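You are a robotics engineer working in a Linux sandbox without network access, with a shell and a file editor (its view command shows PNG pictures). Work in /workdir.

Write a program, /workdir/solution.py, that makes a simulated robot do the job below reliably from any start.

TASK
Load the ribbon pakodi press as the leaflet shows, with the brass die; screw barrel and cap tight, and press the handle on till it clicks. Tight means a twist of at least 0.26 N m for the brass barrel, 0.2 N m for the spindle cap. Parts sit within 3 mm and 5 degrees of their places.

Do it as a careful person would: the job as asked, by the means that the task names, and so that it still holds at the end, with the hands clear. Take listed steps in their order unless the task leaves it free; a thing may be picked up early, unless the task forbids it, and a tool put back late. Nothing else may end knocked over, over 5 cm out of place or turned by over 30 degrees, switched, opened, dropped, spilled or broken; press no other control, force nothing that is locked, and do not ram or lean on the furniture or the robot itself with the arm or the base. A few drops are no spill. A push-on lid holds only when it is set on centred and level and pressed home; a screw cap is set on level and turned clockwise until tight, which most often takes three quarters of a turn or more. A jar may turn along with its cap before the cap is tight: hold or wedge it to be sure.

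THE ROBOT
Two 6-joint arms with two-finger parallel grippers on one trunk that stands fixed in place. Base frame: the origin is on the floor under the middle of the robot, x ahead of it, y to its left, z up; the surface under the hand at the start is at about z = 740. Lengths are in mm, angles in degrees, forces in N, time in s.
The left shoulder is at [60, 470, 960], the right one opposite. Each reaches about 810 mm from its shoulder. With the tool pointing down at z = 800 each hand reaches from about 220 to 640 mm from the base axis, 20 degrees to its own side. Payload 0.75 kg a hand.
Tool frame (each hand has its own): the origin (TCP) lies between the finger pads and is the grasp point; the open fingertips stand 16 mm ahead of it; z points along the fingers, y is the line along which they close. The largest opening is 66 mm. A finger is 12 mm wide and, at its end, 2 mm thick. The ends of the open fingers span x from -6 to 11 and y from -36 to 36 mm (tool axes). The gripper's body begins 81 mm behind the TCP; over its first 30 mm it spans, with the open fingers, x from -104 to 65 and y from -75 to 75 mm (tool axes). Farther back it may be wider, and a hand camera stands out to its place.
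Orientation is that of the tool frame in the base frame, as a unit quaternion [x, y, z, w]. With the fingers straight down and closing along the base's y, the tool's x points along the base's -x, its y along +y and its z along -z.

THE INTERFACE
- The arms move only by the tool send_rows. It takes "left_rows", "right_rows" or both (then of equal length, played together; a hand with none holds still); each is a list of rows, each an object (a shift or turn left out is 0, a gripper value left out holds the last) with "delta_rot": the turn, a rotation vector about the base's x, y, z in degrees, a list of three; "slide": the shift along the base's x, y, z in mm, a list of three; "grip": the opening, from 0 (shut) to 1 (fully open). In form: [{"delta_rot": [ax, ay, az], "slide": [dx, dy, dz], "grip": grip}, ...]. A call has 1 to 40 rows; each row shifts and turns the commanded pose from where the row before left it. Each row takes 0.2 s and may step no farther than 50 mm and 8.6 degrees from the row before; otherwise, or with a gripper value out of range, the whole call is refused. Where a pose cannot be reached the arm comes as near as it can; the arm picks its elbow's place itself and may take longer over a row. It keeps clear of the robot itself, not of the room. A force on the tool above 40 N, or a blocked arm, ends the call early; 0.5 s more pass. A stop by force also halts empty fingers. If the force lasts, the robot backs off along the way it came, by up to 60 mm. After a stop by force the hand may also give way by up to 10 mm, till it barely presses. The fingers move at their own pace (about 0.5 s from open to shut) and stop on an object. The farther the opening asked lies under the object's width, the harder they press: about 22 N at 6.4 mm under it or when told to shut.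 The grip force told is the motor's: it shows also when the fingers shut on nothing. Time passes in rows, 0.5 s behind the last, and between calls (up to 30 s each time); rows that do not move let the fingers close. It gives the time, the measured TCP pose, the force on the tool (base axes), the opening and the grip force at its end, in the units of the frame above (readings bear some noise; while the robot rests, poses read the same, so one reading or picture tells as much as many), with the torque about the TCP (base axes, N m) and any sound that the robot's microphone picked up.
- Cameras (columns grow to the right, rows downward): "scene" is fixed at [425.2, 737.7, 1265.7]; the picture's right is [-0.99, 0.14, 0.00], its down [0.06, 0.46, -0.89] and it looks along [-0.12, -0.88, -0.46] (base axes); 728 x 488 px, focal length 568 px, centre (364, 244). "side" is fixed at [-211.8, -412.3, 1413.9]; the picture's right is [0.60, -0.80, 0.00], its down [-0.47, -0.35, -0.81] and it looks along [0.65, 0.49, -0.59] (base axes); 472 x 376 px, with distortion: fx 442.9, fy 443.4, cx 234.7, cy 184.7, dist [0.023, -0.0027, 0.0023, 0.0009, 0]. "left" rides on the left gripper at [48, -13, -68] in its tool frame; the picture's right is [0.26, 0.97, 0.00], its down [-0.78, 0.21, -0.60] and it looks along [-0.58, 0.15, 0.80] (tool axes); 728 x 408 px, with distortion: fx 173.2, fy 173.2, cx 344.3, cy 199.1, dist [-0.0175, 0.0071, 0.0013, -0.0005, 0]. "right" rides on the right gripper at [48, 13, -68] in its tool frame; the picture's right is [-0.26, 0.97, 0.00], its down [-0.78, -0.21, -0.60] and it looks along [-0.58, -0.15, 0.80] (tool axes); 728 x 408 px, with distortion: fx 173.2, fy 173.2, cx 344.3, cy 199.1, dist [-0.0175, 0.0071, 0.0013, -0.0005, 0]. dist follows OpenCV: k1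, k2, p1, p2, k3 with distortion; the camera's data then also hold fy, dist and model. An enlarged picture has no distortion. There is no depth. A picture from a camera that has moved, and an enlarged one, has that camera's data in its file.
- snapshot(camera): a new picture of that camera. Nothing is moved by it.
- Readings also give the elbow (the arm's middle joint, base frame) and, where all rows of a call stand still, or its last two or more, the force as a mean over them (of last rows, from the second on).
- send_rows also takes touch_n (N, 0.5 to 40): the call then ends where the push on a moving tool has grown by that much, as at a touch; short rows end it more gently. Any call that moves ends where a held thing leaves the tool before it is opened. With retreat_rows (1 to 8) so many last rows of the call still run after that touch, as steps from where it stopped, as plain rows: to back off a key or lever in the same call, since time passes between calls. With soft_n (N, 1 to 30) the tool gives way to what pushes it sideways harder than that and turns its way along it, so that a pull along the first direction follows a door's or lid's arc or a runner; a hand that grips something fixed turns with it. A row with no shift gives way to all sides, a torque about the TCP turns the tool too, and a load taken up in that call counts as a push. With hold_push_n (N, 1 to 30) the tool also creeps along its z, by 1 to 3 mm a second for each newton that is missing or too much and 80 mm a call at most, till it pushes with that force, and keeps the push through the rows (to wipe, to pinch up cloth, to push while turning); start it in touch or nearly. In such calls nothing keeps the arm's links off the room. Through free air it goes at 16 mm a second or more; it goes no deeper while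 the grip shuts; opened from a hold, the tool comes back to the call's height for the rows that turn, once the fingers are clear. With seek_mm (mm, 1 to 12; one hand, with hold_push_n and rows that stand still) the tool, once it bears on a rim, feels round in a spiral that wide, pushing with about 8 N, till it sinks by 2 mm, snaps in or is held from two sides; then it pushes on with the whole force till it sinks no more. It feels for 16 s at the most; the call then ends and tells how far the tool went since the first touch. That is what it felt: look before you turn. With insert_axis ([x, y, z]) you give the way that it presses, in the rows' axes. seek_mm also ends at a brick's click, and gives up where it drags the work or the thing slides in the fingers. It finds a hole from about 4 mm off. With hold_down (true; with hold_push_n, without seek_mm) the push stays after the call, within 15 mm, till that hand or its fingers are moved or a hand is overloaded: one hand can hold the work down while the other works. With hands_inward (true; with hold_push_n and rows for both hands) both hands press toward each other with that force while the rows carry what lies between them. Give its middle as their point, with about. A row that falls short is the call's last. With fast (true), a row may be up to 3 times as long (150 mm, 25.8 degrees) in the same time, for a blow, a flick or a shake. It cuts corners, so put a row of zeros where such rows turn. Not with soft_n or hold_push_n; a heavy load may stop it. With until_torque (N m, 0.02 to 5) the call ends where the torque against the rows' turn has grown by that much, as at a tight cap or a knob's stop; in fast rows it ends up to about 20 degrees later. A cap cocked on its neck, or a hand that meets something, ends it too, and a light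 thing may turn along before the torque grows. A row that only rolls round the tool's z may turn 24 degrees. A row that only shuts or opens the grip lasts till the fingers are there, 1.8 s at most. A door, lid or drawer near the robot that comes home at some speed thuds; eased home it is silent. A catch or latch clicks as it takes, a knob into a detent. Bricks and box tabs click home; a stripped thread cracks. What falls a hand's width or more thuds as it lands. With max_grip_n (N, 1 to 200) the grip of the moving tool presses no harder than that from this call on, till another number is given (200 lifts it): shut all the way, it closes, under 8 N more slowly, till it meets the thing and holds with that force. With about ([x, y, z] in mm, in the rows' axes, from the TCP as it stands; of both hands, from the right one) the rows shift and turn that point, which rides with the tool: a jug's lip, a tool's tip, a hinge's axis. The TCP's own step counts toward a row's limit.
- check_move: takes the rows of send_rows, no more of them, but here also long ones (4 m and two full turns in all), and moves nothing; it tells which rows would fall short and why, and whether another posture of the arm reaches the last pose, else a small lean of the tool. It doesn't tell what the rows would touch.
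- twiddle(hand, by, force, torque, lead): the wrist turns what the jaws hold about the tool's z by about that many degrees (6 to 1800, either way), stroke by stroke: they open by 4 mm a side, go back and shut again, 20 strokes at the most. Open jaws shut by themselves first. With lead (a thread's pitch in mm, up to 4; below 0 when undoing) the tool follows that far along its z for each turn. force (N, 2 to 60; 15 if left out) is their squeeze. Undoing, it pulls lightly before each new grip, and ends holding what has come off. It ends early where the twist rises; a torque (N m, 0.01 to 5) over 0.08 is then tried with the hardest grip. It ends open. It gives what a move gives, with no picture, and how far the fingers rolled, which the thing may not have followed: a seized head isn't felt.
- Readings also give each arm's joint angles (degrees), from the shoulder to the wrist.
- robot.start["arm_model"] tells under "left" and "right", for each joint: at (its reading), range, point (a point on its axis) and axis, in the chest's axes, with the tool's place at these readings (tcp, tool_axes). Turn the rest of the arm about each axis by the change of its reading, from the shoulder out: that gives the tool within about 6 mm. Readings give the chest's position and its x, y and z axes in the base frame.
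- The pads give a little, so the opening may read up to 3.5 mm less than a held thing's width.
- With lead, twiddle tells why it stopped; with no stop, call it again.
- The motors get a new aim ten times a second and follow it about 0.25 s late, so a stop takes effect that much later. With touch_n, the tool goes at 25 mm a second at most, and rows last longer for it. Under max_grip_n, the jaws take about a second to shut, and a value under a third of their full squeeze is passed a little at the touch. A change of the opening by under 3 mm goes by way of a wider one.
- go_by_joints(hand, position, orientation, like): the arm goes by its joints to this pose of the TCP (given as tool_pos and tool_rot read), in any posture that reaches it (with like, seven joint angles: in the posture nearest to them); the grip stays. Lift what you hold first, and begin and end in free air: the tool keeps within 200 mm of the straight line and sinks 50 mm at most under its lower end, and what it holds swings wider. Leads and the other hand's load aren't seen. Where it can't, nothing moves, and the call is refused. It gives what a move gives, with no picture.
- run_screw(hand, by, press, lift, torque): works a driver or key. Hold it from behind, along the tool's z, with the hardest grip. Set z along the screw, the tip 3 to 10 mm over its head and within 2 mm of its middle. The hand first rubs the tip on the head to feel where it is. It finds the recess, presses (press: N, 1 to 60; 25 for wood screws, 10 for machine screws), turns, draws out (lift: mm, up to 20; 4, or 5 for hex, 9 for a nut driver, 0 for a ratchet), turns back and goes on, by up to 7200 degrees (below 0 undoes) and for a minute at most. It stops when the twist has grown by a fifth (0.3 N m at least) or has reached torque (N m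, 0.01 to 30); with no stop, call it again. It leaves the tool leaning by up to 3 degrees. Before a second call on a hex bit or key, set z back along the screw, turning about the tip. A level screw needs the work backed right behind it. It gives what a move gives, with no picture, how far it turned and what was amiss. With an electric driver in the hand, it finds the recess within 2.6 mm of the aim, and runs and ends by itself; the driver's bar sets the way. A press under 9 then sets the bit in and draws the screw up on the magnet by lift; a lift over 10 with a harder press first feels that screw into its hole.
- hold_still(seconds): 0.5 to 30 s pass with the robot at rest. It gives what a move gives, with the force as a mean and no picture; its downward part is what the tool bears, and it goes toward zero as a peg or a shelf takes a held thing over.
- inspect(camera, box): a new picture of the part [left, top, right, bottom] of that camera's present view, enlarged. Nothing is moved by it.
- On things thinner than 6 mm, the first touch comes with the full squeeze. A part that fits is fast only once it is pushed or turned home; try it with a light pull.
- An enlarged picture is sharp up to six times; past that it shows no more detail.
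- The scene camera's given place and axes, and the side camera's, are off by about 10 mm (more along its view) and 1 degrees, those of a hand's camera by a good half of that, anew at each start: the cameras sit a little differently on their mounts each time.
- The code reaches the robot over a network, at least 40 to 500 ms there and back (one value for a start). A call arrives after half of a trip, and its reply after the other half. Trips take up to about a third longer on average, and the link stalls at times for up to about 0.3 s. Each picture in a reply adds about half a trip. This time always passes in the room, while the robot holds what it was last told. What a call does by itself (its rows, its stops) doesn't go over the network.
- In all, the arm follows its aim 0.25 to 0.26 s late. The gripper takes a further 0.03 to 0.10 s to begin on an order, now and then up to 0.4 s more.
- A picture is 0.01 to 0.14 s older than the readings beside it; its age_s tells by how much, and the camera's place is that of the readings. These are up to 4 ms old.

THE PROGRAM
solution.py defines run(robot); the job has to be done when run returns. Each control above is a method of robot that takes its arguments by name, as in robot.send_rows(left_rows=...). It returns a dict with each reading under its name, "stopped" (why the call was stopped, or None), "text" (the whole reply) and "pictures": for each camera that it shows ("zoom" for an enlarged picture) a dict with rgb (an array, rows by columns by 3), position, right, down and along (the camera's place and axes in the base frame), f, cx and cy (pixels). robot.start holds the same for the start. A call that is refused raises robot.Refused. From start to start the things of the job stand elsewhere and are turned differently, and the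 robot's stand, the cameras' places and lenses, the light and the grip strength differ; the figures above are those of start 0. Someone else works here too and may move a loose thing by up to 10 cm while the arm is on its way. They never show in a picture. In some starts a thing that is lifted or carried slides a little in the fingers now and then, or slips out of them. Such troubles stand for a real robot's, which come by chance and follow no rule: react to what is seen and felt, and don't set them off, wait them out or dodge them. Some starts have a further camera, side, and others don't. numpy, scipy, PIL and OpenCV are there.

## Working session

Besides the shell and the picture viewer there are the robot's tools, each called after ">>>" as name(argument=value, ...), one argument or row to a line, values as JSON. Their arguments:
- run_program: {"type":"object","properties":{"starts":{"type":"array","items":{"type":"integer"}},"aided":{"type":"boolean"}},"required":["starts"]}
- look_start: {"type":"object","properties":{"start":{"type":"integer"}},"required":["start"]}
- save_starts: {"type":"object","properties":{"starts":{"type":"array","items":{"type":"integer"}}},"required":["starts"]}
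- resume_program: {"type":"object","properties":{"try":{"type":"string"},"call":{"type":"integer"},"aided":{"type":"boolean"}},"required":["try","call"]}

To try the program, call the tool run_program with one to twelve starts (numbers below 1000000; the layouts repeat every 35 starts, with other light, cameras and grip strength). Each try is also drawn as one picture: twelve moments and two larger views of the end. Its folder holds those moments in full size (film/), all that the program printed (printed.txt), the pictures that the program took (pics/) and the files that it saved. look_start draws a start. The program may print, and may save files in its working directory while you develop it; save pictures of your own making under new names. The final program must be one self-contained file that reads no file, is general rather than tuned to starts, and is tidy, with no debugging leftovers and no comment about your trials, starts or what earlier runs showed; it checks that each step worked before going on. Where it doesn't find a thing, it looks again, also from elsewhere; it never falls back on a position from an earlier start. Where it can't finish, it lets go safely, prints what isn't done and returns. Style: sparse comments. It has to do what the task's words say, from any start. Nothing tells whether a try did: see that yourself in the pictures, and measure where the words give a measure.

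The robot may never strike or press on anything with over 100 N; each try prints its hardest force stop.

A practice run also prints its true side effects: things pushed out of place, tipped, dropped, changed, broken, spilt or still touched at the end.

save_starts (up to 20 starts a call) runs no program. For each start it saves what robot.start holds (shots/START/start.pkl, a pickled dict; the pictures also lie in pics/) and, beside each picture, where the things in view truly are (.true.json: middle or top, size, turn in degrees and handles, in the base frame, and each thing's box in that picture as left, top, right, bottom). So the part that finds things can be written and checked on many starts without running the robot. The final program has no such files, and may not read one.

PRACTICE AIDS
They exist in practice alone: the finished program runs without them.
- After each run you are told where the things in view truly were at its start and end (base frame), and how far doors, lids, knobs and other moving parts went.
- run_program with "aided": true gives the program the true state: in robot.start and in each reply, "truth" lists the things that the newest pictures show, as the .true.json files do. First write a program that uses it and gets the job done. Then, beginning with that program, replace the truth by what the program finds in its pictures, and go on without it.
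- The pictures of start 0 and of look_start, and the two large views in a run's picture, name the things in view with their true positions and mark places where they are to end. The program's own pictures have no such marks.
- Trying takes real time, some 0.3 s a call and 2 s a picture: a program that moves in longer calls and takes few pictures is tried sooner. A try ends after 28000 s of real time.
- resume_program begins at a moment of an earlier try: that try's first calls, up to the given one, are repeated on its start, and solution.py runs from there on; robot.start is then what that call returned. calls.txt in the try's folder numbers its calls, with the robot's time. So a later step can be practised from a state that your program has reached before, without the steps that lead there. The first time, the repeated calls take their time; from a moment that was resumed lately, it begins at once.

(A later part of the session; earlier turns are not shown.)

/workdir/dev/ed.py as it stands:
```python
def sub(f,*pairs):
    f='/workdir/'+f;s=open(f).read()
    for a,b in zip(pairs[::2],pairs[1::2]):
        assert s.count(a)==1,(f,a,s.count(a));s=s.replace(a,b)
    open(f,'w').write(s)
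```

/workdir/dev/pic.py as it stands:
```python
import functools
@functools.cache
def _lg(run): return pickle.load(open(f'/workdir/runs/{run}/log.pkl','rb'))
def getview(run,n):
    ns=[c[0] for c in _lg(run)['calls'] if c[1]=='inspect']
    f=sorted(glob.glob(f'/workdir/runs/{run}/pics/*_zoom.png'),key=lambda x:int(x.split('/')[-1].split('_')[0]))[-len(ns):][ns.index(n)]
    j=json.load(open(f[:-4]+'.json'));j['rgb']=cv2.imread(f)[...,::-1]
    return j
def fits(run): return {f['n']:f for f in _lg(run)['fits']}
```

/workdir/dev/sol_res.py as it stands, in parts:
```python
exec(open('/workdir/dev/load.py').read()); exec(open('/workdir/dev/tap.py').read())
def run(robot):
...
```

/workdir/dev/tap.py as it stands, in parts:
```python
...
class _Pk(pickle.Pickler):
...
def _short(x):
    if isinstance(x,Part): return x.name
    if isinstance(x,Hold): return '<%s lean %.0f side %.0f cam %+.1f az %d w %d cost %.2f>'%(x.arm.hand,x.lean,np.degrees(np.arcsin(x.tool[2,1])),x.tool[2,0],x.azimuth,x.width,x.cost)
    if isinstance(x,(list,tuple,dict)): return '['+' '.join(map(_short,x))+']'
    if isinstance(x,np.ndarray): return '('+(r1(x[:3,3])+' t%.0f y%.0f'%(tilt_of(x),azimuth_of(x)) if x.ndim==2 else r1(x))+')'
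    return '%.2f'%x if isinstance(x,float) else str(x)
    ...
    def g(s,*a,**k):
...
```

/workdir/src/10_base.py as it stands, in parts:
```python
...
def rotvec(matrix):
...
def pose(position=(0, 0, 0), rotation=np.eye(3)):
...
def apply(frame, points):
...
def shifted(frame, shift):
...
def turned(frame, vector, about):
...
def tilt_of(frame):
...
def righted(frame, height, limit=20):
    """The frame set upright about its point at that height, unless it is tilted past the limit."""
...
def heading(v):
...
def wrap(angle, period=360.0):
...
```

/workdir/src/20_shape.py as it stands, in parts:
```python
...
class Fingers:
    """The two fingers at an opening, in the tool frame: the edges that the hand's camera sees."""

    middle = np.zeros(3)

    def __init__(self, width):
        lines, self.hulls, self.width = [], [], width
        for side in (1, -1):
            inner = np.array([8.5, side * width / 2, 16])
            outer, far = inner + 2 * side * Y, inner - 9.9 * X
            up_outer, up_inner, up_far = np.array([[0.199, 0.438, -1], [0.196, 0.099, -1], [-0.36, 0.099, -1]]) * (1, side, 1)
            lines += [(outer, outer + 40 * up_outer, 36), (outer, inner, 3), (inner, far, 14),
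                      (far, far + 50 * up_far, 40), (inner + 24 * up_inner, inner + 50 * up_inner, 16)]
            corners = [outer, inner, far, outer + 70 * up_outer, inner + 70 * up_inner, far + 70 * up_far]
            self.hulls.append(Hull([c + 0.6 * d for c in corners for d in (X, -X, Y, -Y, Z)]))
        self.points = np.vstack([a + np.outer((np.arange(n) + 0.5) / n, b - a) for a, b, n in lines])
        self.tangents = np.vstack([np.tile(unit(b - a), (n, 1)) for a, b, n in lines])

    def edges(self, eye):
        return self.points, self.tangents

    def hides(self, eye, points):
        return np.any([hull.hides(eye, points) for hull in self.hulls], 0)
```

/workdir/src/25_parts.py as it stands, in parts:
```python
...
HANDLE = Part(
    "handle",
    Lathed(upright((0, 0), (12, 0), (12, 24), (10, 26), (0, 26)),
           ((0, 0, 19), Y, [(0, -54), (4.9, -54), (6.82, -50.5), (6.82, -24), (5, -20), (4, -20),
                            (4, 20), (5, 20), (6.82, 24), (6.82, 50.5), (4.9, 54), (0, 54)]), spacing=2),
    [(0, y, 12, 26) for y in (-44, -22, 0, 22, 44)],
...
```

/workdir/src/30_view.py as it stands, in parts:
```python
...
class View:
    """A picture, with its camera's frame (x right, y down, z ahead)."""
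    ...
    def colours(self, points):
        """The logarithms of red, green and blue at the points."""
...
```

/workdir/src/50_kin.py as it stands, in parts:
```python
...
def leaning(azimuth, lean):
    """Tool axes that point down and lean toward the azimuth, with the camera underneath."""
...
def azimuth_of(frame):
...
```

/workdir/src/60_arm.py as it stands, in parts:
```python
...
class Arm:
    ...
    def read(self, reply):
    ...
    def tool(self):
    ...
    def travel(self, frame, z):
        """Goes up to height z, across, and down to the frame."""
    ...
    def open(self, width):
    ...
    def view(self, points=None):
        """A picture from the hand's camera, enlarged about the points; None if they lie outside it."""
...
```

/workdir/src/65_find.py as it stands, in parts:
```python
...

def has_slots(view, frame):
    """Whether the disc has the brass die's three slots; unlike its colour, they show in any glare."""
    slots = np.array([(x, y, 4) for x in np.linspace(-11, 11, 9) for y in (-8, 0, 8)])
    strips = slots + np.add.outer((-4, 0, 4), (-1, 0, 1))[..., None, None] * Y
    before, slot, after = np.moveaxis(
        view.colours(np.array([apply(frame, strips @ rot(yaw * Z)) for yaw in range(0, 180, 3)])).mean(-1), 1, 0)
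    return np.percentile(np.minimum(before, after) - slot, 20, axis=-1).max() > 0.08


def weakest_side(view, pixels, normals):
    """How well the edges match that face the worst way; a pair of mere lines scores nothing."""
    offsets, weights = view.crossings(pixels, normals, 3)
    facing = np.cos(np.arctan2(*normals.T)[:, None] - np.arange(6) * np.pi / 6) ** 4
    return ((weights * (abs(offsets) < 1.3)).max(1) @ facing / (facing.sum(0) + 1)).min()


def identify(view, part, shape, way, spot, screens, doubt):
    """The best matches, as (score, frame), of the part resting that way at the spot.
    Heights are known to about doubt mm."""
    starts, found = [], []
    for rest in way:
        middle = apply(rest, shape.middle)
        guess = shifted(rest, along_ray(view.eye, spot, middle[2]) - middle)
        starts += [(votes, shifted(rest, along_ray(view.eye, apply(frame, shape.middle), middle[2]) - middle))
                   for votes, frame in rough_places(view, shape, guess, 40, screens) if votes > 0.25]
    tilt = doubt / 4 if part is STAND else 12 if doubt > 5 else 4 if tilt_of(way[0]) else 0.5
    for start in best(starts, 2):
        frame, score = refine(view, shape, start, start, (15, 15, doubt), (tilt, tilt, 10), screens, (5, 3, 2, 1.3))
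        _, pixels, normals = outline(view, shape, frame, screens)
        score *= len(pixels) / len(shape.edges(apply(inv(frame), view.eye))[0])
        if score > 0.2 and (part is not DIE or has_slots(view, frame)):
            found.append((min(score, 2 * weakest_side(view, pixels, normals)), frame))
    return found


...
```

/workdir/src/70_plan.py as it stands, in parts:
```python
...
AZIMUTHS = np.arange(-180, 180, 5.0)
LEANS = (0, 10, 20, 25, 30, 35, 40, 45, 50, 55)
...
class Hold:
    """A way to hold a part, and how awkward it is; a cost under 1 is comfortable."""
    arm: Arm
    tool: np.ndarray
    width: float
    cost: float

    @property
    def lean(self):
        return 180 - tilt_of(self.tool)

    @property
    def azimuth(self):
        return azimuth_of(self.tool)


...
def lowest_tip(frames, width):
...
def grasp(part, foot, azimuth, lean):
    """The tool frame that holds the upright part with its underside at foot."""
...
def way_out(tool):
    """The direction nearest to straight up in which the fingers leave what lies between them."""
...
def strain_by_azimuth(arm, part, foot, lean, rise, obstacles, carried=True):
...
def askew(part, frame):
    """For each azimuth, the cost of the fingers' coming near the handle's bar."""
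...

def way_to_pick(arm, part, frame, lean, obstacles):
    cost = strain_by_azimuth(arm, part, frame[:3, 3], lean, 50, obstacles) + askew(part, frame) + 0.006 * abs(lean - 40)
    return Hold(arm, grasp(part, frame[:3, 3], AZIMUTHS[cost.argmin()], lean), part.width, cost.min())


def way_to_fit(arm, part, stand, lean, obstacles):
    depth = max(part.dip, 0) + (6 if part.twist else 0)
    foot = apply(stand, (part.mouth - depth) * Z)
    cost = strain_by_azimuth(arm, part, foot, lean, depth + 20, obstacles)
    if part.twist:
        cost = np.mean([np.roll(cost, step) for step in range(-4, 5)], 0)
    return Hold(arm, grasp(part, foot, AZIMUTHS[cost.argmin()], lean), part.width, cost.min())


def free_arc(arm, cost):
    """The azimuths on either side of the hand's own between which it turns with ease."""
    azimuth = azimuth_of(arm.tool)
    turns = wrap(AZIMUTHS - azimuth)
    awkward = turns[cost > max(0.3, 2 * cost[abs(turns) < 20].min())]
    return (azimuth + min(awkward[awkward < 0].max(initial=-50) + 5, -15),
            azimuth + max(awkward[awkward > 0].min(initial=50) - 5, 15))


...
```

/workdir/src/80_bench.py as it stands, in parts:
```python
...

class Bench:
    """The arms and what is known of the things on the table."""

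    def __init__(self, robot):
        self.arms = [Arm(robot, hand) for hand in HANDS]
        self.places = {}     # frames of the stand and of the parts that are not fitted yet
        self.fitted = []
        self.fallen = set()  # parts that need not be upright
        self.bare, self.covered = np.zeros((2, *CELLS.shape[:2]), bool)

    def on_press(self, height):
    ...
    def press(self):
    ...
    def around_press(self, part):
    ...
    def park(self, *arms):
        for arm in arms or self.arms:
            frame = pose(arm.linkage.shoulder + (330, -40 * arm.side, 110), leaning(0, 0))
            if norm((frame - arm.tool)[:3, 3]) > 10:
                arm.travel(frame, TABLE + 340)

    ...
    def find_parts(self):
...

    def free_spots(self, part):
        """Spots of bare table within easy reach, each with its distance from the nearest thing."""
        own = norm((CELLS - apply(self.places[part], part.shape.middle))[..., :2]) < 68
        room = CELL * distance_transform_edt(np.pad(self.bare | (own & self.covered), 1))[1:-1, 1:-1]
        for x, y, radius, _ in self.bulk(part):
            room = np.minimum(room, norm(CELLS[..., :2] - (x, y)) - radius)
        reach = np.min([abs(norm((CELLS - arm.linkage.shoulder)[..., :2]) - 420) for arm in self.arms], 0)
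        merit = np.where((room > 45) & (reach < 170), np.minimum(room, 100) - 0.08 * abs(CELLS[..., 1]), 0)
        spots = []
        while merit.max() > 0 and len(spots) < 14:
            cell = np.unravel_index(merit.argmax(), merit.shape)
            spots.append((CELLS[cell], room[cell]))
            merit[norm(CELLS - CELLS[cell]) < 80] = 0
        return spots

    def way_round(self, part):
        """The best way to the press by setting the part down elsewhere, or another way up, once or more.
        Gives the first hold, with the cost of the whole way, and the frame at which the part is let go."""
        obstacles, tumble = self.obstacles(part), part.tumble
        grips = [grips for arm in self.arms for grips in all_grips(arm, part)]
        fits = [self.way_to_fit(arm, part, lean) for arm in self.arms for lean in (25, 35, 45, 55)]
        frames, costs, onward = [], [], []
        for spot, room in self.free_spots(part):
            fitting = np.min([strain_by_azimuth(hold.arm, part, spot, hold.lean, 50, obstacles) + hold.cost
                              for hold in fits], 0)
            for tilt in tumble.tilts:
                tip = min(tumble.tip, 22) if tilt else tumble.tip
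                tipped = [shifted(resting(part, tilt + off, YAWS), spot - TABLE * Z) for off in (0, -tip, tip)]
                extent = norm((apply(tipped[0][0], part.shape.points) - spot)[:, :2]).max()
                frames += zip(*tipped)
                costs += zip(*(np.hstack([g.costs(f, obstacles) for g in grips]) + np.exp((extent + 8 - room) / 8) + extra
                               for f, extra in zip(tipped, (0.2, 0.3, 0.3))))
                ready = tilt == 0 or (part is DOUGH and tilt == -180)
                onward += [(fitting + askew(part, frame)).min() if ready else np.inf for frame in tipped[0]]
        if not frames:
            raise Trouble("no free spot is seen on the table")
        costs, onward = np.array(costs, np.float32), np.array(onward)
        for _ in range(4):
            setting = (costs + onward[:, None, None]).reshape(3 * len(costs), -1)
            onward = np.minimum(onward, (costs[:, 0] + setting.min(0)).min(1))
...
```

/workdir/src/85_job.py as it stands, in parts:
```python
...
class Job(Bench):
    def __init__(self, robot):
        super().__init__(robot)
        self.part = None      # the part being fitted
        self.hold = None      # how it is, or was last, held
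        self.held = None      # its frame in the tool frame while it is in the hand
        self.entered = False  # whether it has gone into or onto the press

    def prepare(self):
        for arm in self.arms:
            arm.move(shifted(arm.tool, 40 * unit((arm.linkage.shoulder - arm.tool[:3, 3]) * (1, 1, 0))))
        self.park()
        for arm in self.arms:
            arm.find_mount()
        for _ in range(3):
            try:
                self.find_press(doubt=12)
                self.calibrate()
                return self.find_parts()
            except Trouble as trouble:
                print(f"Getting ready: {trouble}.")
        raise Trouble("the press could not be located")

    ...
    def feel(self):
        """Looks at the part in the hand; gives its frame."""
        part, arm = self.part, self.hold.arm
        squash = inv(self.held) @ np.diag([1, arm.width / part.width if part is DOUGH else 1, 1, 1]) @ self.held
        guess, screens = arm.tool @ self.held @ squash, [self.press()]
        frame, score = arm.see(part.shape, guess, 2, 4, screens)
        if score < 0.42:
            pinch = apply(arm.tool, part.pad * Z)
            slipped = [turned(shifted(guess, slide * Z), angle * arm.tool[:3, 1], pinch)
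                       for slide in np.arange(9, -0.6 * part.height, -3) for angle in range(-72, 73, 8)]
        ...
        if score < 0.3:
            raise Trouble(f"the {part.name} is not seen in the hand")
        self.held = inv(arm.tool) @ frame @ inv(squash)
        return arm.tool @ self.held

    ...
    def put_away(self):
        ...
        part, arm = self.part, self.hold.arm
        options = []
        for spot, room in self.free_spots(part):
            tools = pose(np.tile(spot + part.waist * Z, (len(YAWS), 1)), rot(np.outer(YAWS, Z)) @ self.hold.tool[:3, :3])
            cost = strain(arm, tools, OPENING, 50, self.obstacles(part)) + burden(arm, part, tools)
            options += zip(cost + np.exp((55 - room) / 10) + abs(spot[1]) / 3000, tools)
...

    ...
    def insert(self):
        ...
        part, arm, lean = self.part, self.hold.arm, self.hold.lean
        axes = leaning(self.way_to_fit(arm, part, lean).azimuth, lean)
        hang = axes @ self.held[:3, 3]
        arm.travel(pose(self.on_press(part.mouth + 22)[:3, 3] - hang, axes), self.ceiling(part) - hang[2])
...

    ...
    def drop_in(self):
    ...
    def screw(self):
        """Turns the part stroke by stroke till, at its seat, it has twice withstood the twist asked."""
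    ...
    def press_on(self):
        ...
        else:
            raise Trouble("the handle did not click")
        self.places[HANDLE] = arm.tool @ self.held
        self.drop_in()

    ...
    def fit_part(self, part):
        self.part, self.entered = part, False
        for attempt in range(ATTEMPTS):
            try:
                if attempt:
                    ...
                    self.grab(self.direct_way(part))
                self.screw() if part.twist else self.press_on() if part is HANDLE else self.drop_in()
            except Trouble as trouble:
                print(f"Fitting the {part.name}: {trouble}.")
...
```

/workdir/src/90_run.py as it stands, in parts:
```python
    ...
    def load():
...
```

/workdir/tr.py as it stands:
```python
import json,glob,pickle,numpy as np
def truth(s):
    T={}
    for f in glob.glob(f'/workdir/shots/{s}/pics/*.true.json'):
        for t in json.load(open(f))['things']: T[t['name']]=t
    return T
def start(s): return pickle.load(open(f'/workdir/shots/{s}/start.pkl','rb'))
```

View /tmp/a.jpg

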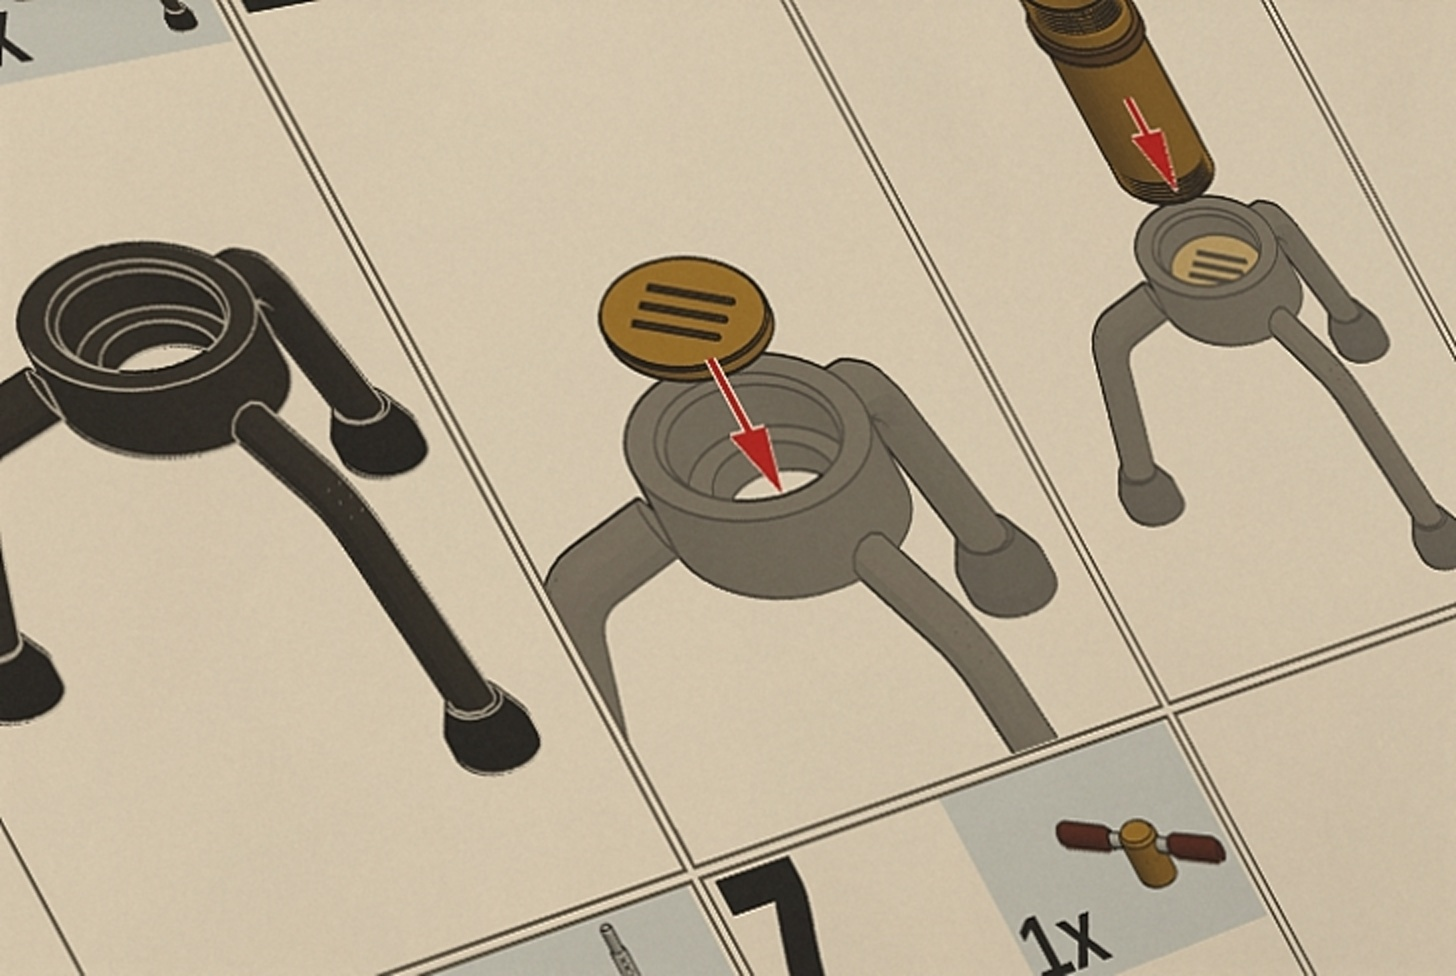

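```bash
cd /workdir; cat > /tmp/y.py <<'E'
exec(open('/workdir/dev/load.py').read());exec(open('/workdir/dev/pic.py').read())
import os
def find_slots(view, frame):
    slots = np.array([(x, y, 4) for y in np.linspace(-11, 11, 9) for x in (-8, 0, 8)])
    strips = slots + np.add.outer((-4, 0, 4), (-1, 0, 1))[..., None, None] * X
    yaws = np.arange(0, 180, 2)
    before, slot, after = np.moveaxis(view.colours(np.array([apply(frame, strips @ rot(-yaw * Z)) for yaw in yaws])).mean(-1), 1, 0)
    contrast = np.percentile(np.minimum(before, after) - slot, 20, axis=-1).max(1)
    yaw = np.angle(np.maximum(contrast - contrast.max() / 2, 0) @ np.exp(2j * np.radians(yaws)), deg=True) / 2
    return frame @ pose(rotation=rot(yaw * Z)), contrast.max()
for run in sys.argv[1:]:
    if not os.path.exists(run+'/log.pkl'): continue
    run=run.split('/')[-1];L=_lg(run);ty=truth(int(run.split('start')[1])%35)['slotted die']['yaw'];out=[]
    def ev(n,cam,F):
        G,c=find_slots(View(getview(run,n),cam),F);return '%+.0f/%.1f'%(wrap(heading(G[:3,1])-ty,180),c)
    for s in L['surv']:
        r=s['res'].get('brass die')
        if r: out.append('S'+ev(s['n'],s['cam'],max(r,key=lambda x:x[0])[1]))
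    D=[f for f in L['fits'] if f['name']=='brass die']
    out+=[ev(f['n'],f['cam'],f['F']) for f in D[:4]]
    print(run,' '.join(out),'drift %.1f'%sum(rotvec(f['F']@inv(f['guess']))[2] for f in D[:-1]),'seat',ev(D[-1]['n'],D[-1]['cam'],D[-1]['F']))
    _lg.cache_clear()
E
python3 /tmp/y.py runs/029* runs/022* runs/020*
```

```text
029_start201 S-1/0.8 S-1/0.7 -1/1.2 -1/0.9 -1/1.2 -1/1.3 drift 0.1 seat -1/-0.0
029_start202 S-1/1.4 S-1/1.3 S-1/1.4 -2/0.6 -1/0.5 -1/0.9 -1/0.5 drift -0.2 seat +83/1.1
029_start205 S+0/0.9 S+0/1.0 S+1/0.9 -0/1.0 +1/1.0 +0/1.6 +0/1.6 drift 0.2 seat -3/-0.0
029_start209 S-1/1.0 S-1/1.0 S+0/1.0 -1/0.4 -0/0.6 +1/1.3 +1/1.0 drift 0.3 seat +51/1.9
029_start218 S-1/1.0 S-1/1.1 -1/1.0 -1/0.8 -1/0.8 -0/0.6 drift 0.4 seat +69/0.0
029_start219 S+0/1.2 S-0/1.2 S-0/1.3 +0/0.7 +1/0.6 +1/0.7 +14/-0.0 drift 0.7 seat +13/-0.0
029_start224 S-0/1.6 S-0/1.5 S-1/1.4 -0/2.1 -1/1.9 -0/1.7 +0/1.7 drift -0.1 seat -45/1.2
022_start154 S-1/1.2 S-1/1.0 S-1/1.2 -1/2.1 -1/1.9 -0/1.7 -0/1.8 drift 0.4 seat -48/1.1
022_start156 S-1/1.0 S-1/0.9 -1/0.5 -1/0.4 -2/0.3 +2/-0.0 drift 0.2 seat +2/-0.0
022_start162 S+0/1.3 S+1/1.2 -0/0.4 +1/0.4 +0/0.7 +1/0.5 drift 0.1 seat -88/0.6
022_start167 S-1/1.4 S-1/1.4 S-1/1.3 -1/0.5 -2/0.5 -1/0.5 -2/0.1 drift -0.3 seat +86/0.4
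022_start168 S-0/1.3 S-1/1.3 S-1/1.2 +0/0.4 +0/0.3 -1/0.3 -4/-0.0 drift 0.4 seat +90/0.2
022_start170 S+0/1.2 S+0/1.2 S+0/1.2 S-0/1.2 S+0/1.4 S+1/1.2 S+0/1.3 +1/1.4 +1/1.4 +1/1.1 +1/1.7 drift -0.5 seat +53/0.1
022_start171 S-0/1.2 S+0/1.2 -0/0.6 -0/0.5 -1/0.6 +4/0.1 drift 0.6 seat +56/1.0
022_start174 S+0/0.9 S-0/1.0 +0/0.2 -1/0.2 -2/0.8 +1/0.8 drift 0.3 seat +57/1.3
022_start177 S+0/1.3 S+1/1.2 S-3/1.2 S-3/1.2 S-3/1.2 S-1/1.3 S-1/1.2 +1/1.7 +1/1.7 +1/1.7 -2/1.4 drift 0.3 seat +66/0.2
022_start183 S-1/1.3 S-1/1.3 S-1/1.3 -1/0.8 -1/0.7 -2/0.7 +1/0.3 drift 0.2 seat +71/0.0
020_start148 S-1/1.0 S-1/1.0 S-1/0.9 -1/1.0 -1/0.8 -1/0.7 -1/0.4 drift 0.2 seat +69/0.0
020_start149 S-0/0.5 S+0/0.5 S-0/0.6 +1/0.2 +4/0.2 +3/0.2 +13/-0.0 drift 0.6 seat +13/-0.0
020_start150 S+1/1.4 S+0/1.4 S+1/1.4 +0/1.9 +0/1.9 +1/1.8 +1/1.5 drift 0.2 seat +81/0.8
020_start151 S-0/1.4 S-0/1.6 S-0/1.1 -0/2.0 -0/2.1 -0/2.0 -0/1.7 drift 0.4 seat +80/1.0
020_start152 S-0/1.4 S+0/1.5 +0/0.6 +0/0.4 +1/0.5 +14/-0.0 drift 0.4 seat +14/-0.0
020_start153 S+0/0.8 S-0/0.7 +1/0.7 +1/0.8 +1/0.9 +11/-0.0 drift 0.4 seat -75/0.2
```

```bash
cd /workdir; cp -r src old/src_029b; python3 - <<'E'
exec(open('/workdir/dev/ed.py').read())
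s=open('/workdir/src/65_find.py').read()
a=s.index('def has_slots');b=s.index('def weakest_side')
s=s[:a]+'''def find_slots(view, frame):
    """The disc's frame turned so that its three slots run along y, and whether it has them.
    Unlike its colour, they tell the brass die in any glare."""
    slots = np.array([(x, y, 4) for x in (-8, 0, 8) for y in np.linspace(-11, 11, 9)])
    strips, yaws = slots + np.add.outer((-4, 0, 4), (-1, 0, 1))[..., None, None] * X, np.arange(0, 180, 3)
    light = view.colours(np.array([apply(frame, strips @ rot(-yaw * Z)) for yaw in yaws])).mean(-1)
    dark = np.percentile(np.minimum(light[:, 0], light[:, 2]) - light[:, 1], 20, axis=-1).max(1)
    yaw = np.angle(np.maximum(dark - dark.max() / 2, 0) @ np.exp(2j * np.radians(yaws)), deg=True) / 2
    return frame @ pose(rotation=rot(yaw * Z)), dark.max() > 0.08


'''+s[b:]
open('/workdir/src/65_find.py','w').write(s)
sub('src/65_find.py','''        if score > 0.2 and (part is not DIE or has_slots(view, frame)):
''','''        frame, right = find_slots(view, frame) if part is DIE else (frame, True)
        if score > 0.2 and right:
''')
s=open('/workdir/src/70_plan.py').read()
a=s.index('def way_to_pick');b=s.index('def free_arc')
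s=s[:a]+s[b:]
open('/workdir/src/70_plan.py','w').write(s)
s=open('/workdir/src/80_bench.py').read()
a=s.index('    def way_to_fit');b=s.index('    def free_spots')
s=s[:a]+'''    def fitting_costs(self, arm, part, lean):
        """For each azimuth, how awkward it is to fit the part from there."""
        depth = max(part.dip, 0) + (6 if part.twist else 0)
        foot = self.on_press(part.mouth - depth)[:3, 3]
        costs = strain_by_azimuth(arm, part, foot, lean, depth + 20, self.around_press(part))
        return np.mean([np.roll(costs, step) for step in range(-4, 5)], 0) if part.twist else costs

    def turns_to_fit(self, arm, part, lean, frame, azimuth):
        """Turns on the way to the press, and their costs, for the part taken at that frame from that azimuth.
        Those are favoured that lay the die's slots and the handle's bar as the leaflet draws them."""
        drawn = self.bearing + wrap(heading(self.places[STAND][:3, 1]) - self.bearing, 60)
        turns = AZIMUTHS + drawn - heading(frame[:3, 1])
        costs = np.interp(np.add.outer(azimuth, turns), AZIMUTHS, self.fitting_costs(arm, part, lean), period=360)
        return turns, costs + np.where(AZIMUTHS % 180, 0.3, -0.2) * (part in (DIE, HANDLE))

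    def choose_bearing(self):
        """Chooses the leg to which the die's slots and the handle's bar are laid square."""
        costs = {}
        for turn in (0, 60, 120):
            self.bearing = heading(self.places[STAND][:3, 1]) + turn
            costs[self.bearing] = sum(self.direct_way(part).cost for part in (DIE, HANDLE) if part in self.places)
        self.bearing = min(costs, key=costs.get)

    def direct_way(self, part):
        """The best hold that takes the part from where it rests to the press."""
        place, holds = righted(self.places[part], part.waist), []
        raised = place[2, 3] > TABLE + 80
        obstacles = self.around_press(part) if raised else self.obstacles(part)
        for arm in self.arms:
            for lean in LEANS:
                costs = strain_by_azimuth(arm, part, place[:3, 3], lean, 50, obstacles) + askew(part, place)
                costs += self.turns_to_fit(arm, part, lean, place, AZIMUTHS)[1].min(1) + 0.006 * abs(lean - 40)
                cost = costs.min() if tilt_of(self.places[part]) < (20 if raised else LEVEL) else np.inf
                holds.append(Hold(arm, grasp(part, place[:3, 3], AZIMUTHS[costs.argmin()], lean), part.width, cost))
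        return min(holds, key=lambda hold: hold.cost)

'''+s[b:]
open('/workdir/src/80_bench.py','w').write(s)
sub('src/80_bench.py','''        fits = [self.way_to_fit(arm, part, lean) for arm in self.arms for lean in (25, 35, 45, 55)]
''','''        fits = [(arm, lean, self.fitting_costs(arm, part, lean).min()) for arm in self.arms for lean in (25, 35, 45, 55)]
''','''            fitting = np.min([strain_by_azimuth(hold.arm, part, spot, hold.lean, 50, obstacles) + hold.cost
                              for hold in fits], 0)
''','''            fitting = np.min([strain_by_azimuth(arm, part, spot, lean, 50, obstacles) + cost
                              for arm, lean, cost in fits], 0)
''','''        self.fallen = set()  # parts that need not be upright
''','''        self.fallen = set()  # parts that need not be upright
        self.bearing = 0.0   # about where the die's slots and the handle's bar are to point
''')
sub('src/85_job.py','''        axes = leaning(self.way_to_fit(arm, part, lean).azimuth, lean)
''','''        turns, costs = self.turns_to_fit(arm, part, lean, arm.tool @ self.held, azimuth_of(arm.tool))
        axes = leaning(azimuth_of(arm.tool) + turns[costs.argmin()], lean)
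''')
E
sed -n 60,120p dev/mock.py
```

```text
    return (F,.7) if norm((F-guess)[:3,3])<3*spread+8 and vis>.15 else (guess,0)
Arm.see=see;Arm.find_mount=lambda s:1;Arm.aim=lambda s,j:shifted(s.linkage.tool(j),s.drift)
def read_table(arm):
    r=arm.robot;x,y=CELLS[...,0],CELLS[...,1];P=np.array([tframe(r.T[k])[:3,3] for k in NAMES.values()])
    bare=(x>P[:,0].min()-35)&(y>min(P[:,1].min()-50,-280))
    for o in r.extra+r.leaf+[(*r.T[k]['centre'][:2],50,0) for k in ['steel saucer','die rest'] if k in r.T]+[(*apply(G,np.array([a,b,0]))[:2],rr,0) for p,G in r.P.items() for a,b,rr,t in p.bulk]: bare&=norm(CELLS[...,:2]-o[:2])>o[2]
    for o in r.leaf: bare&=~((abs(y-o[1])<20)&(x>o[0]))
    return bare,(cv2.morphologyEx(np.uint8(bare),cv2.MORPH_CLOSE,disc(60))>0)&~bare,[]
def scan(arm,spots,sought,doubt,*a): return [(.7,p,arm.robot.P[p].copy()) for p,_,_ in sought]
_ji=Job.__init__
def _init(s,r): _ji(s,r);r.job=s
Job.__init__=_init
_pk=Job.pick
def _pick(s,h,*a): h.arm.robot.note.append('%s%d/%.1f'%(h.arm.hand[0],h.lean,h.cost));_pk(s,h,*a)
Job.pick=_pick
def one(n):
    r=Mock(n%35)
    if n>=350:
        g=np.random.default_rng(n)
        for p in ORDER[1:]:
            for _ in range(30):
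                at=r.P[p][:3,3]+rot(g.uniform(0,360)*Z)@X*g.uniform(30,100)*(g.random()<.4)
                if at[0]>235 and all(norm(at[:2]-o[:2])>o[2]+(60 if p is HANDLE else 40) for o in r.extra+r.leaf+[(*apply(G,np.array([a,b,0]))[:2],rr,0) for q,G in r.P.items() if q is not p for a,b,rr,t in q.bulk]): r.lay(p,0,g.uniform(0,360),at);break
    elif n>=35:
        g=np.random.default_rng(n);p=ORDER[1+n%5];t=g.choice([t for t in p.tumble.tilts if t>0]);r.lay(p,t,g.uniform(0,360),r.P[p][:3,3]);r.note.append('[%s %d]'%(p.name,t))
    try:
        with contextlib.redirect_stdout(io.StringIO()) as out: run(r)
        r.note+=sorted(set(out.getvalue().split('\n')[:-2]))
    except Exception: traceback.print_exc(limit=-3)
    return '%2d %d t%d %s | %s'%(n,len(r.on),r.t,' '.join(r.note),' '.join('%s %d%s'%(k,*v) for k,v in r.worst.items() if v[0]<dict(clear=6,leaf=25,load=15,hands=40,vis=40,pts=45).get(k,2)))
if __name__=='__main__':
    from multiprocessing import Pool
    with Pool(2) as p:
        for l in p.imap(one,[int(a) for a in sys.argv[1:]] or range(35)): print(l,flush=True)
```

```bash
cd /workdir; python3 - <<'E'
exec(open('/workdir/dev/ed.py').read())
sub('src/85_job.py','''                return self.find_parts()
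''','''                self.find_parts()
                return self.choose_bearing()
''')
sub('src/70_plan.py','''
    @property
    def azimuth(self):
        return azimuth_of(self.tool)
''','')
sub('dev/tap.py','x.azimuth,','azimuth_of(x.tool),')
sub('dev/mock.py',"        r.note+=sorted(","        r.note.append('YAW %.0f %.0f'%(wrap(azimuth_of(r.P[DIE])-azimuth_of(r.P[STAND]),60),wrap(azimuth_of(r.P[DIE])-azimuth_of(r.P[HANDLE]),180)))\n        r.note+=sorted(")
E
grep -n "way_to_fit\|way_to_pick\|\.azimuth\b" src/*.py; OMP_NUM_THREADS=1 timeout 570 python3 dev/mock.py | tail -36
```

```text
 0 6 t685 l40/-0.0 l45/0.2 r40/0.1 r40/0.1 r40/0.2 r35/0.1 YAW -0 -0 | 
 1 6 t664 l20/0.0 l40/0.0 l35/0.1 r35/0.1 r35/0.2 r10/0.2 YAW 0 -0 | 
 2 6 t716 l45/0.1 r40/0.1 l50/0.2 r40/0.1 r40/0.2 r35/0.5 YAW -0 -0 | 
 3 6 t659 l25/0.1 l40/0.0 l40/0.0 r40/0.1 r30/0.2 r20/0.1 YAW 0 0 | 
 4 6 t689 l40/0.3 r45/0.2 l45/0.1 r40/0.1 r40/0.2 r10/0.3 YAW -0 -0 | 
 5 6 t654 l40/-0.1 r35/0.1 l40/0.1 r40/0.1 r35/0.2 r40/0.2 YAW 0 0 | 
 6 6 t643 l35/-0.1 l35/0.1 r40/0.0 r40/0.1 r30/0.2 r40/0.3 YAW -0 0 | 
 7 6 t664 l35/-0.0 l40/0.1 l40/0.3 r25/0.2 r35/0.2 r20/0.2 YAW 0 0 | 
 8 6 t772 l45/0.0 l30/0.4 (rel>-0) r45/0.2 l50/0.2 r40/0.2 r40/0.2 r45/0.4 YAW 0 0 | pts 36oll
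 9 6 t859 l35/-0.1 l40/0.0 l40/0.0 l20/0.2 r50/0.7 r0/0.5 (dle>-0) l40/-0.0 YAW 0 -0 | 
10 6 t681 l40/0.2 r40/0.0 l45/0.2 r30/0.1 r40/0.2 r25/0.0 YAW 0 0 | 
11 6 t641 l40/-0.1 l40/0.1 l40/0.1 r30/0.2 r30/0.2 r40/-0.0 YAW 0 -0 | 
12 6 t867 l40/-0.1 l50/0.4 l45/0.1 r35/0.2 r40/0.2 r35/-0.0 YAW 0 0 | 
13 6 t735 l30/-0.1 l40/0.0 l40/0.0 r40/0.1 r35/0.2 r0/0.5 (dle>0) r40/-0.0 YAW -0 -0 | 
14 6 t745 l40/0.3 l50/0.7 l50/0.2 r45/0.2 r45/0.5 r50/0.1 YAW 0 0 | vis 38dle
15 6 t685 l30/-0.0 l40/0.0 l40/0.0 r40/0.1 r40/0.2 r35/-0.0 YAW 0 -0 | 
16 6 t742 l35/0.2 l40/0.1 l40/0.1 r40/0.1 r30/0.3 r15/0.5 (dle>-0) r35/-0.0 YAW 0 -0 | 
17 6 t698 l40/-0.1 l40/0.1 l40/0.1 r40/0.2 r40/0.2 r25/0.1 YAW -0 0 | 
18 6 t702 l40/-0.0 l50/0.6 l50/0.1 r40/0.1 r40/0.2 r40/-0.0 YAW -0 -0 | 
19 6 t692 l20/-0.0 l40/0.2 l40/0.0 r35/0.1 l30/0.2 r35/0.1 YAW 0 0 | 
20 6 t732 l30/-0.0 r54/0.3 l40/0.0 l40/0.1 r40/0.2 r40/0.1 YAW 0 0 | 
21 6 t683 l40/-0.0 l45/0.3 l40/0.1 r40/0.1 r35/0.2 r35/0.0 YAW -0 -0 | 
22 6 t832 l40/-0.1 l40/0.1 l40/0.0 r30/0.6 (ton>0) l40/0.1 r30/1.0 (cap>-0) l40/0.2 l45/0.7 YAW -0 0 | 
23 6 t789 l40/-0.1 l40/0.1 r40/0.0 r40/0.1 r40/0.2 r0/0.5 (dle>0) r40/-0.1 YAW -0 -0 | 
24 6 t729 l20/0.1 l40/0.0 l40/0.0 r40/0.1 l40/0.2 r15/0.6 (dle>-0) r50/0.4 YAW 0 -0 | 
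25 6 t743 l40/-0.1 l45/0.2 l45/0.1 r30/0.2 l40/0.3 r30/-0.0 YAW -0 0 | 
26 6 t733 r30/0.0 l30/0.4 (rel>-0) r40/0.2 r40/0.0 r40/0.1 r30/0.2 r40/-0.0 YAW -0 0 | 
27 6 t778 l35/-0.1 l40/0.1 l40/0.0 r40/0.1 r40/1.3 r0/0.5 (dle>0) r40/-0.0 YAW -0 -0 | 
28 6 t724 l30/-0.1 l40/0.0 l40/0.0 l40/0.1 l40/0.3 r33/0.9 (dle>22) l30/0.0 YAW 0 0 | 
29 6 t718 l40/-0.0 l45/0.2 l40/0.1 r40/0.1 r35/0.2 r0/0.5 (dle>-0) r45/0.0 YAW -0 -0 | 
30 6 t737 r35/0.1 l30/0.3 (rel>0) r40/0.0 l54/0.3 r35/0.1 r35/0.2 r40/-0.1 YAW 0 -0 | hands 34-
31 6 t727 l45/0.1 r40/0.0 l50/0.2 r40/0.1 r40/0.2 r40/-0.0 YAW -0 0 | 
32 6 t760 l40/-0.1 l40/0.1 l40/0.0 r40/0.1 r40/0.2 r0/0.5 (dle>-0) r45/0.0 YAW 0 0 | 
33 6 t645 l40/-0.1 l40/0.1 l40/0.1 r40/0.1 r35/0.2 r40/0.0 YAW -0 0 | 
34 6 t829 l54/0.8 l30/0.5 (rel>-0) r40/0.2 l30/0.5 (oll>-0) r40/0.1 r40/0.1 r40/0.3 r45/0.3 YAW 0 0 | 
```

```bash
cd /workdir; grep -h "## direct_way \[handle\|## way_round \[handle" runs/029_start{219,202}/log.txt | cut -c1-170; sed 's#/workdir/src/#/workdir/old/src_029b/#' dev/load.py > /tmp/load_old.py; sed 's#/workdir/dev/load.py#/tmp/load_old.py#' dev/mock.py > /tmp/mock_old.py; OMP_NUM_THREADS=1 timeout 570 python3 /tmp/mock_old.py 9 13 16 23 24 27 28 29 32 34 22 | tail -36
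```

```text
695 ## direct_way [handle] -> <right lean 50 side 0 cam -0.8 az -175 w 24 cost 2.98> 
725 ## direct_way [handle] -> <right lean 50 side 0 cam -0.8 az -175 w 24 cost 2.12> 
725 ## way_round [handle] -> [<right lean 0 side 0 cam +0.0 az 20 w 13 cost 0.51> (315.0 0.0 740.0 t0 y150)] 
810 ## direct_way [handle] -> <right lean 50 side 0 cam -0.8 az -170 w 24 cost 1.31> 
810 ## way_round [handle] -> [<right lean 0 side 0 cam +0.0 az 21 w 13 cost 0.51> (315.0 0.0 740.0 t0 y150)] 
872 ## direct_way [handle] -> <left lean 40 side 0 cam -0.6 az -115 w 24 cost 0.16> 
627 ## direct_way [handle] -> <right lean 40 side 0 cam -0.6 az 25 w 24 cost 1.10> 
651 ## direct_way [handle] -> <right lean 40 side 0 cam -0.6 az 25 w 24 cost 1.07> 
651 ## way_round [handle] -> [<right lean 0 side 0 cam +0.0 az 41 w 13 cost 0.51> (355.0 -170.0 740.0 t0 y30)] 
707 ## direct_way [handle] -> <right lean 40 side 0 cam -0.6 az 120 w 24 cost 0.15> 
 9 6 t860 l35/0.1 l40/0.0 l40/0.0 l20/0.2 r50/0.7 r0/0.5 (dle>-0) l40/0.2 YAW -10 7 | 
13 6 t721 l30/0.1 l40/0.0 l40/0.0 r40/0.1 r35/0.2 r0/0.5 (dle>0) r40/0.1 YAW 20 55 | 
16 6 t713 l35/0.4 l40/0.1 l40/0.1 r40/0.1 r30/0.3 r15/0.5 (dle>-0) r40/0.1 YAW 15 13 | 
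23 6 t785 l40/0.1 l40/0.1 r40/0.0 r40/0.1 r40/0.2 r0/0.5 (dle>-0) r40/0.1 YAW -7 0 | 
24 6 t720 l25/0.2 l40/0.0 l40/0.0 r40/0.1 l40/0.2 r15/0.6 (dle>-0) r40/0.1 YAW 1 40 | 
27 6 t784 l35/0.1 l40/0.1 l40/0.0 r40/0.1 r40/1.3 r0/0.5 (dle>0) r40/0.2 YAW -27 23 | 
28 6 t738 l30/0.1 l40/0.0 l40/0.0 l40/0.1 l40/0.3 r33/0.9 (dle>22) l30/0.2 YAW -26 -16 | 
29 6 t720 l40/0.1 l45/0.2 l40/0.1 r40/0.1 r35/0.2 r0/0.5 (dle>-0) r40/0.2 YAW -1 24 | 
32 6 t763 l40/0.1 l40/0.1 l40/0.0 r40/0.1 r40/0.2 r0/0.5 (dle>0) r40/0.1 YAW -1 33 | 
34 6 t829 l54/0.7 l30/0.5 (rel>-0) r40/0.2 l30/0.5 (oll>0) r40/0.1 r40/0.1 r40/0.3 r45/0.5 YAW 29 20 | 
22 6 t836 l40/0.1 l40/0.1 l40/0.0 r30/0.6 (ton>0) l40/0.1 r30/1.0 (cap>-0) l40/0.2 l45/0.9 YAW -10 53 | 
```

```bash
cd /workdir; cat src/*.py > /tmp/all.py; awk 'length>120{print FILENAME":"FNR": "length": "$0}' src/*.py; python3 -m pyflakes /tmp/all.py 2>&1 | head; python3 - <<'E'
import ast,re
s=open('/tmp/all.py').read();t=ast.parse(s)
for n in ast.walk(t):
    if isinstance(n,(ast.FunctionDef,ast.ClassDef)) and len(re.findall(r'\b%s\b'%n.name,s))<2: print('unused',n.name)
    if isinstance(n,ast.FunctionDef):
        src=ast.get_source_segment(s,n)
        for a in {a.arg for a in n.args.args}|{x.id for x in ast.walk(n) if isinstance(x,ast.Name) and isinstance(x.ctx,ast.Store)}:
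            if a not in('_','self') and len(re.findall(r'\b%s\b'%a,src))<2: print('unused var',n.name,a)
for c in set(re.findall(r'\b[A-Z_]{3,}\b',s)):
    if len(re.findall(r'\b%s\b'%c,s))<2: print('const',c)
E
```

```text
src/20_shape.py:82: 126:             up_outer, up_inner, up_far = np.array([[0.199, 0.438, -1], [0.196, 0.099, -1], [-0.36, 0.099, -1]]) * (1, side, 1)
src/25_parts.py:48: 121:     Lathed(upright((18.4, 80), (35.9, 80), (35.9, 102), (27.35, 102), (25.35, 100), (25.35, 88), (18.4, 88), (18.4, 80)),
src/60_arm.py:30: 123:         self.reading = pose(reply[self.hand + "_tool_pos"], Rotation.from_quat(reply[self.hand + "_tool_rot"]).as_matrix())
src/80_bench.py:74: 121:                 arm.travel(pose(np.multiply(position, (1, arm.side, 1)), leaning(azimuth * arm.side, lean)), TABLE + 340)
src/80_bench.py:211: 121:         fits = [(arm, lean, self.fitting_costs(arm, part, lean).min()) for arm in self.arms for lean in (25, 35, 45, 55)]
src/80_bench.py:221: 122:                 costs += zip(*(np.hstack([g.costs(f, obstacles) for g in grips]) + np.exp((extent + 8 - room) / 8) + extra
src/85_job.py:74: 130:             return shifted(tool, (rise + max(floor - 2 - lowest_tip(tool, hold.width), 0) * (floor < TABLE + 18)) * way_out(tool))
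src/85_job.py:136: 121:             tools = pose(np.tile(spot + part.waist * Z, (len(YAWS), 1)), rot(np.outer(YAWS, Z)) @ self.hold.tool[:3, :3])
src/85_job.py:228: 122:         guess = pose(self.on_press(height)[:3, 3], righted(self.places[part], 0)[:3, :3] if part is HANDLE else np.eye(3))
src/85_job.py:240: 127:                 holds.append(Hold(arm, tools[cost.argmin()], part.width, cost.min() + abs(lean - 30) / 15 + (arm is not last)))
src/85_job.py:277: 122:             frames = [shifted(turned(start, -angle * Z, foot), push) for angle in np.linspace(a, b, int((b - a) / 6) + 2)]
python3.13: No module named pyflakes
unused var edges eye
const INTER_LINEAR
const MORPH_CLOSE
const MORPH_ELLIPSE
const BORDER_REPLICATE
const INTER_AREA
```

```bash
cd /workdir; python3 - <<'E'
exec(open('/workdir/dev/ed.py').read())
sub('src/20_shape.py','''    middle = np.zeros(3)

''','''    SLOPES = np.array([[0.199, 0.438, -1], [0.196, 0.099, -1], [-0.36, 0.099, -1]])
    middle = np.zeros(3)

''','np.array([[0.199, 0.438, -1], [0.196, 0.099, -1], [-0.36, 0.099, -1]]) * (1, side, 1)','self.SLOPES * (1, side, 1)')
sub('src/25_parts.py','''(25.35, 100), (25.35, 88), (18.4, 88), (18.4, 80)),''','''(25.35, 100), (25.35, 88),
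                   (18.4, 88), (18.4, 80)),''')
sub('src/60_arm.py','''        self.reading = pose(reply[self.hand + "_tool_pos"], Rotation.from_quat(reply[self.hand + "_tool_rot"]).as_matrix())
''','''        axes = Rotation.from_quat(reply[self.hand + "_tool_rot"]).as_matrix()
        self.reading = pose(reply[self.hand + "_tool_pos"], axes)
''')
sub('src/80_bench.py','''class Bench:
''','''CRUISE = TABLE + 340  # height at which an empty hand clears everything


class Bench:
''','arm.travel(frame, TABLE + 340)','arm.travel(frame, CRUISE)','lean)), TABLE + 340)','lean)), CRUISE)',
'''        fits = [(arm, lean, self.fitting_costs(arm, part, lean).min()) for arm in self.arms for lean in (25, 35, 45, 55)]
''','''        fits = [(arm, lean, self.fitting_costs(arm, part, lean).min())
                for arm in self.arms for lean in (25, 35, 45, 55)]
''','''                frames += zip(*tipped)
                costs += zip(*(np.hstack([g.costs(f, obstacles) for g in grips]) + np.exp((extent + 8 - room) / 8) + extra
''','''                cramped = np.exp((extent + 8 - room) / 8)
                frames += zip(*tipped)
                costs += zip(*(np.hstack([g.costs(f, obstacles) for g in grips]) + cramped + extra
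''')
sub('src/85_job.py','''            return shifted(tool, (rise + max(floor - 2 - lowest_tip(tool, hold.width), 0) * (floor < TABLE + 18)) * way_out(tool))
''','''            if floor < TABLE + 18:
                rise += max(floor - 2 - lowest_tip(tool, hold.width), 0)
            return shifted(tool, rise * way_out(tool))
''','''        options = []
        for spot, room in self.free_spots(part):
            tools = pose(np.tile(spot + part.waist * Z, (len(YAWS), 1)), rot(np.outer(YAWS, Z)) @ self.hold.tool[:3, :3])
''','''        axes, options = rot(np.outer(YAWS, Z)) @ self.hold.tool[:3, :3], []
        for spot, room in self.free_spots(part):
            tools = pose(np.tile(spot + part.waist * Z, (len(YAWS), 1)), axes)
''','''        guess = pose(self.on_press(height)[:3, 3], righted(self.places[part], 0)[:3, :3] if part is HANDLE else np.eye(3))
''','''        guess = pose(self.on_press(height)[:3, 3], rot(self.yaw * Z))
''','''                holds.append(Hold(arm, tools[cost.argmin()], part.width, cost.min() + abs(lean - 30) / 15 + (arm is not last)))
''','''                cost += abs(lean - 30) / 15 + (arm is not last)
                holds.append(Hold(arm, tools[cost.argmin()], part.width, cost.min()))
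''','''            frames = [shifted(turned(start, -angle * Z, foot), push) for angle in np.linspace(a, b, int((b - a) / 6) + 2)]
''','''            angles = np.linspace(a, b, int((b - a) / 6) + 2)
            frames = [shifted(turned(start, -angle * Z, foot), push) for angle in angles]
''','''        self.places[HANDLE] = arm.tool @ self.held
''','','''        self.held = inv(arm.tool) @ frame @ inv(squash)
''','''        self.held, self.yaw = inv(arm.tool) @ frame @ inv(squash), azimuth_of(frame)
''','''        self.entered = False  # whether''','''        self.yaw = 0.0        # how it was turned when last seen in the hand
        self.entered = False  # whether''','''                self.screw() if part.twist else self.press_on() if part is HANDLE else self.drop_in()
''','''                finish()
''','''        self.part, self.entered = part, False
''','''        self.part, self.entered = part, False
        finish = self.screw if part.twist else self.press_on if part is HANDLE else self.drop_in
''')
E
OMP_NUM_THREADS=1 timeout 570 python3 dev/mock.py 22 28 | tail; cp dev/sol_dev.py solution.py
```

```text
22 6 t832 l40/-0.1 l40/0.1 l40/0.0 r30/0.6 (ton>0) l40/0.1 r30/1.0 (cap>-0) l40/0.2 l45/0.7 YAW -0 0 | 
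28 6 t724 l30/-0.1 l40/0.0 l40/0.0 l40/0.1 l40/0.3 r33/0.9 (dle>22) l30/0.0 YAW 0 0 | 
```

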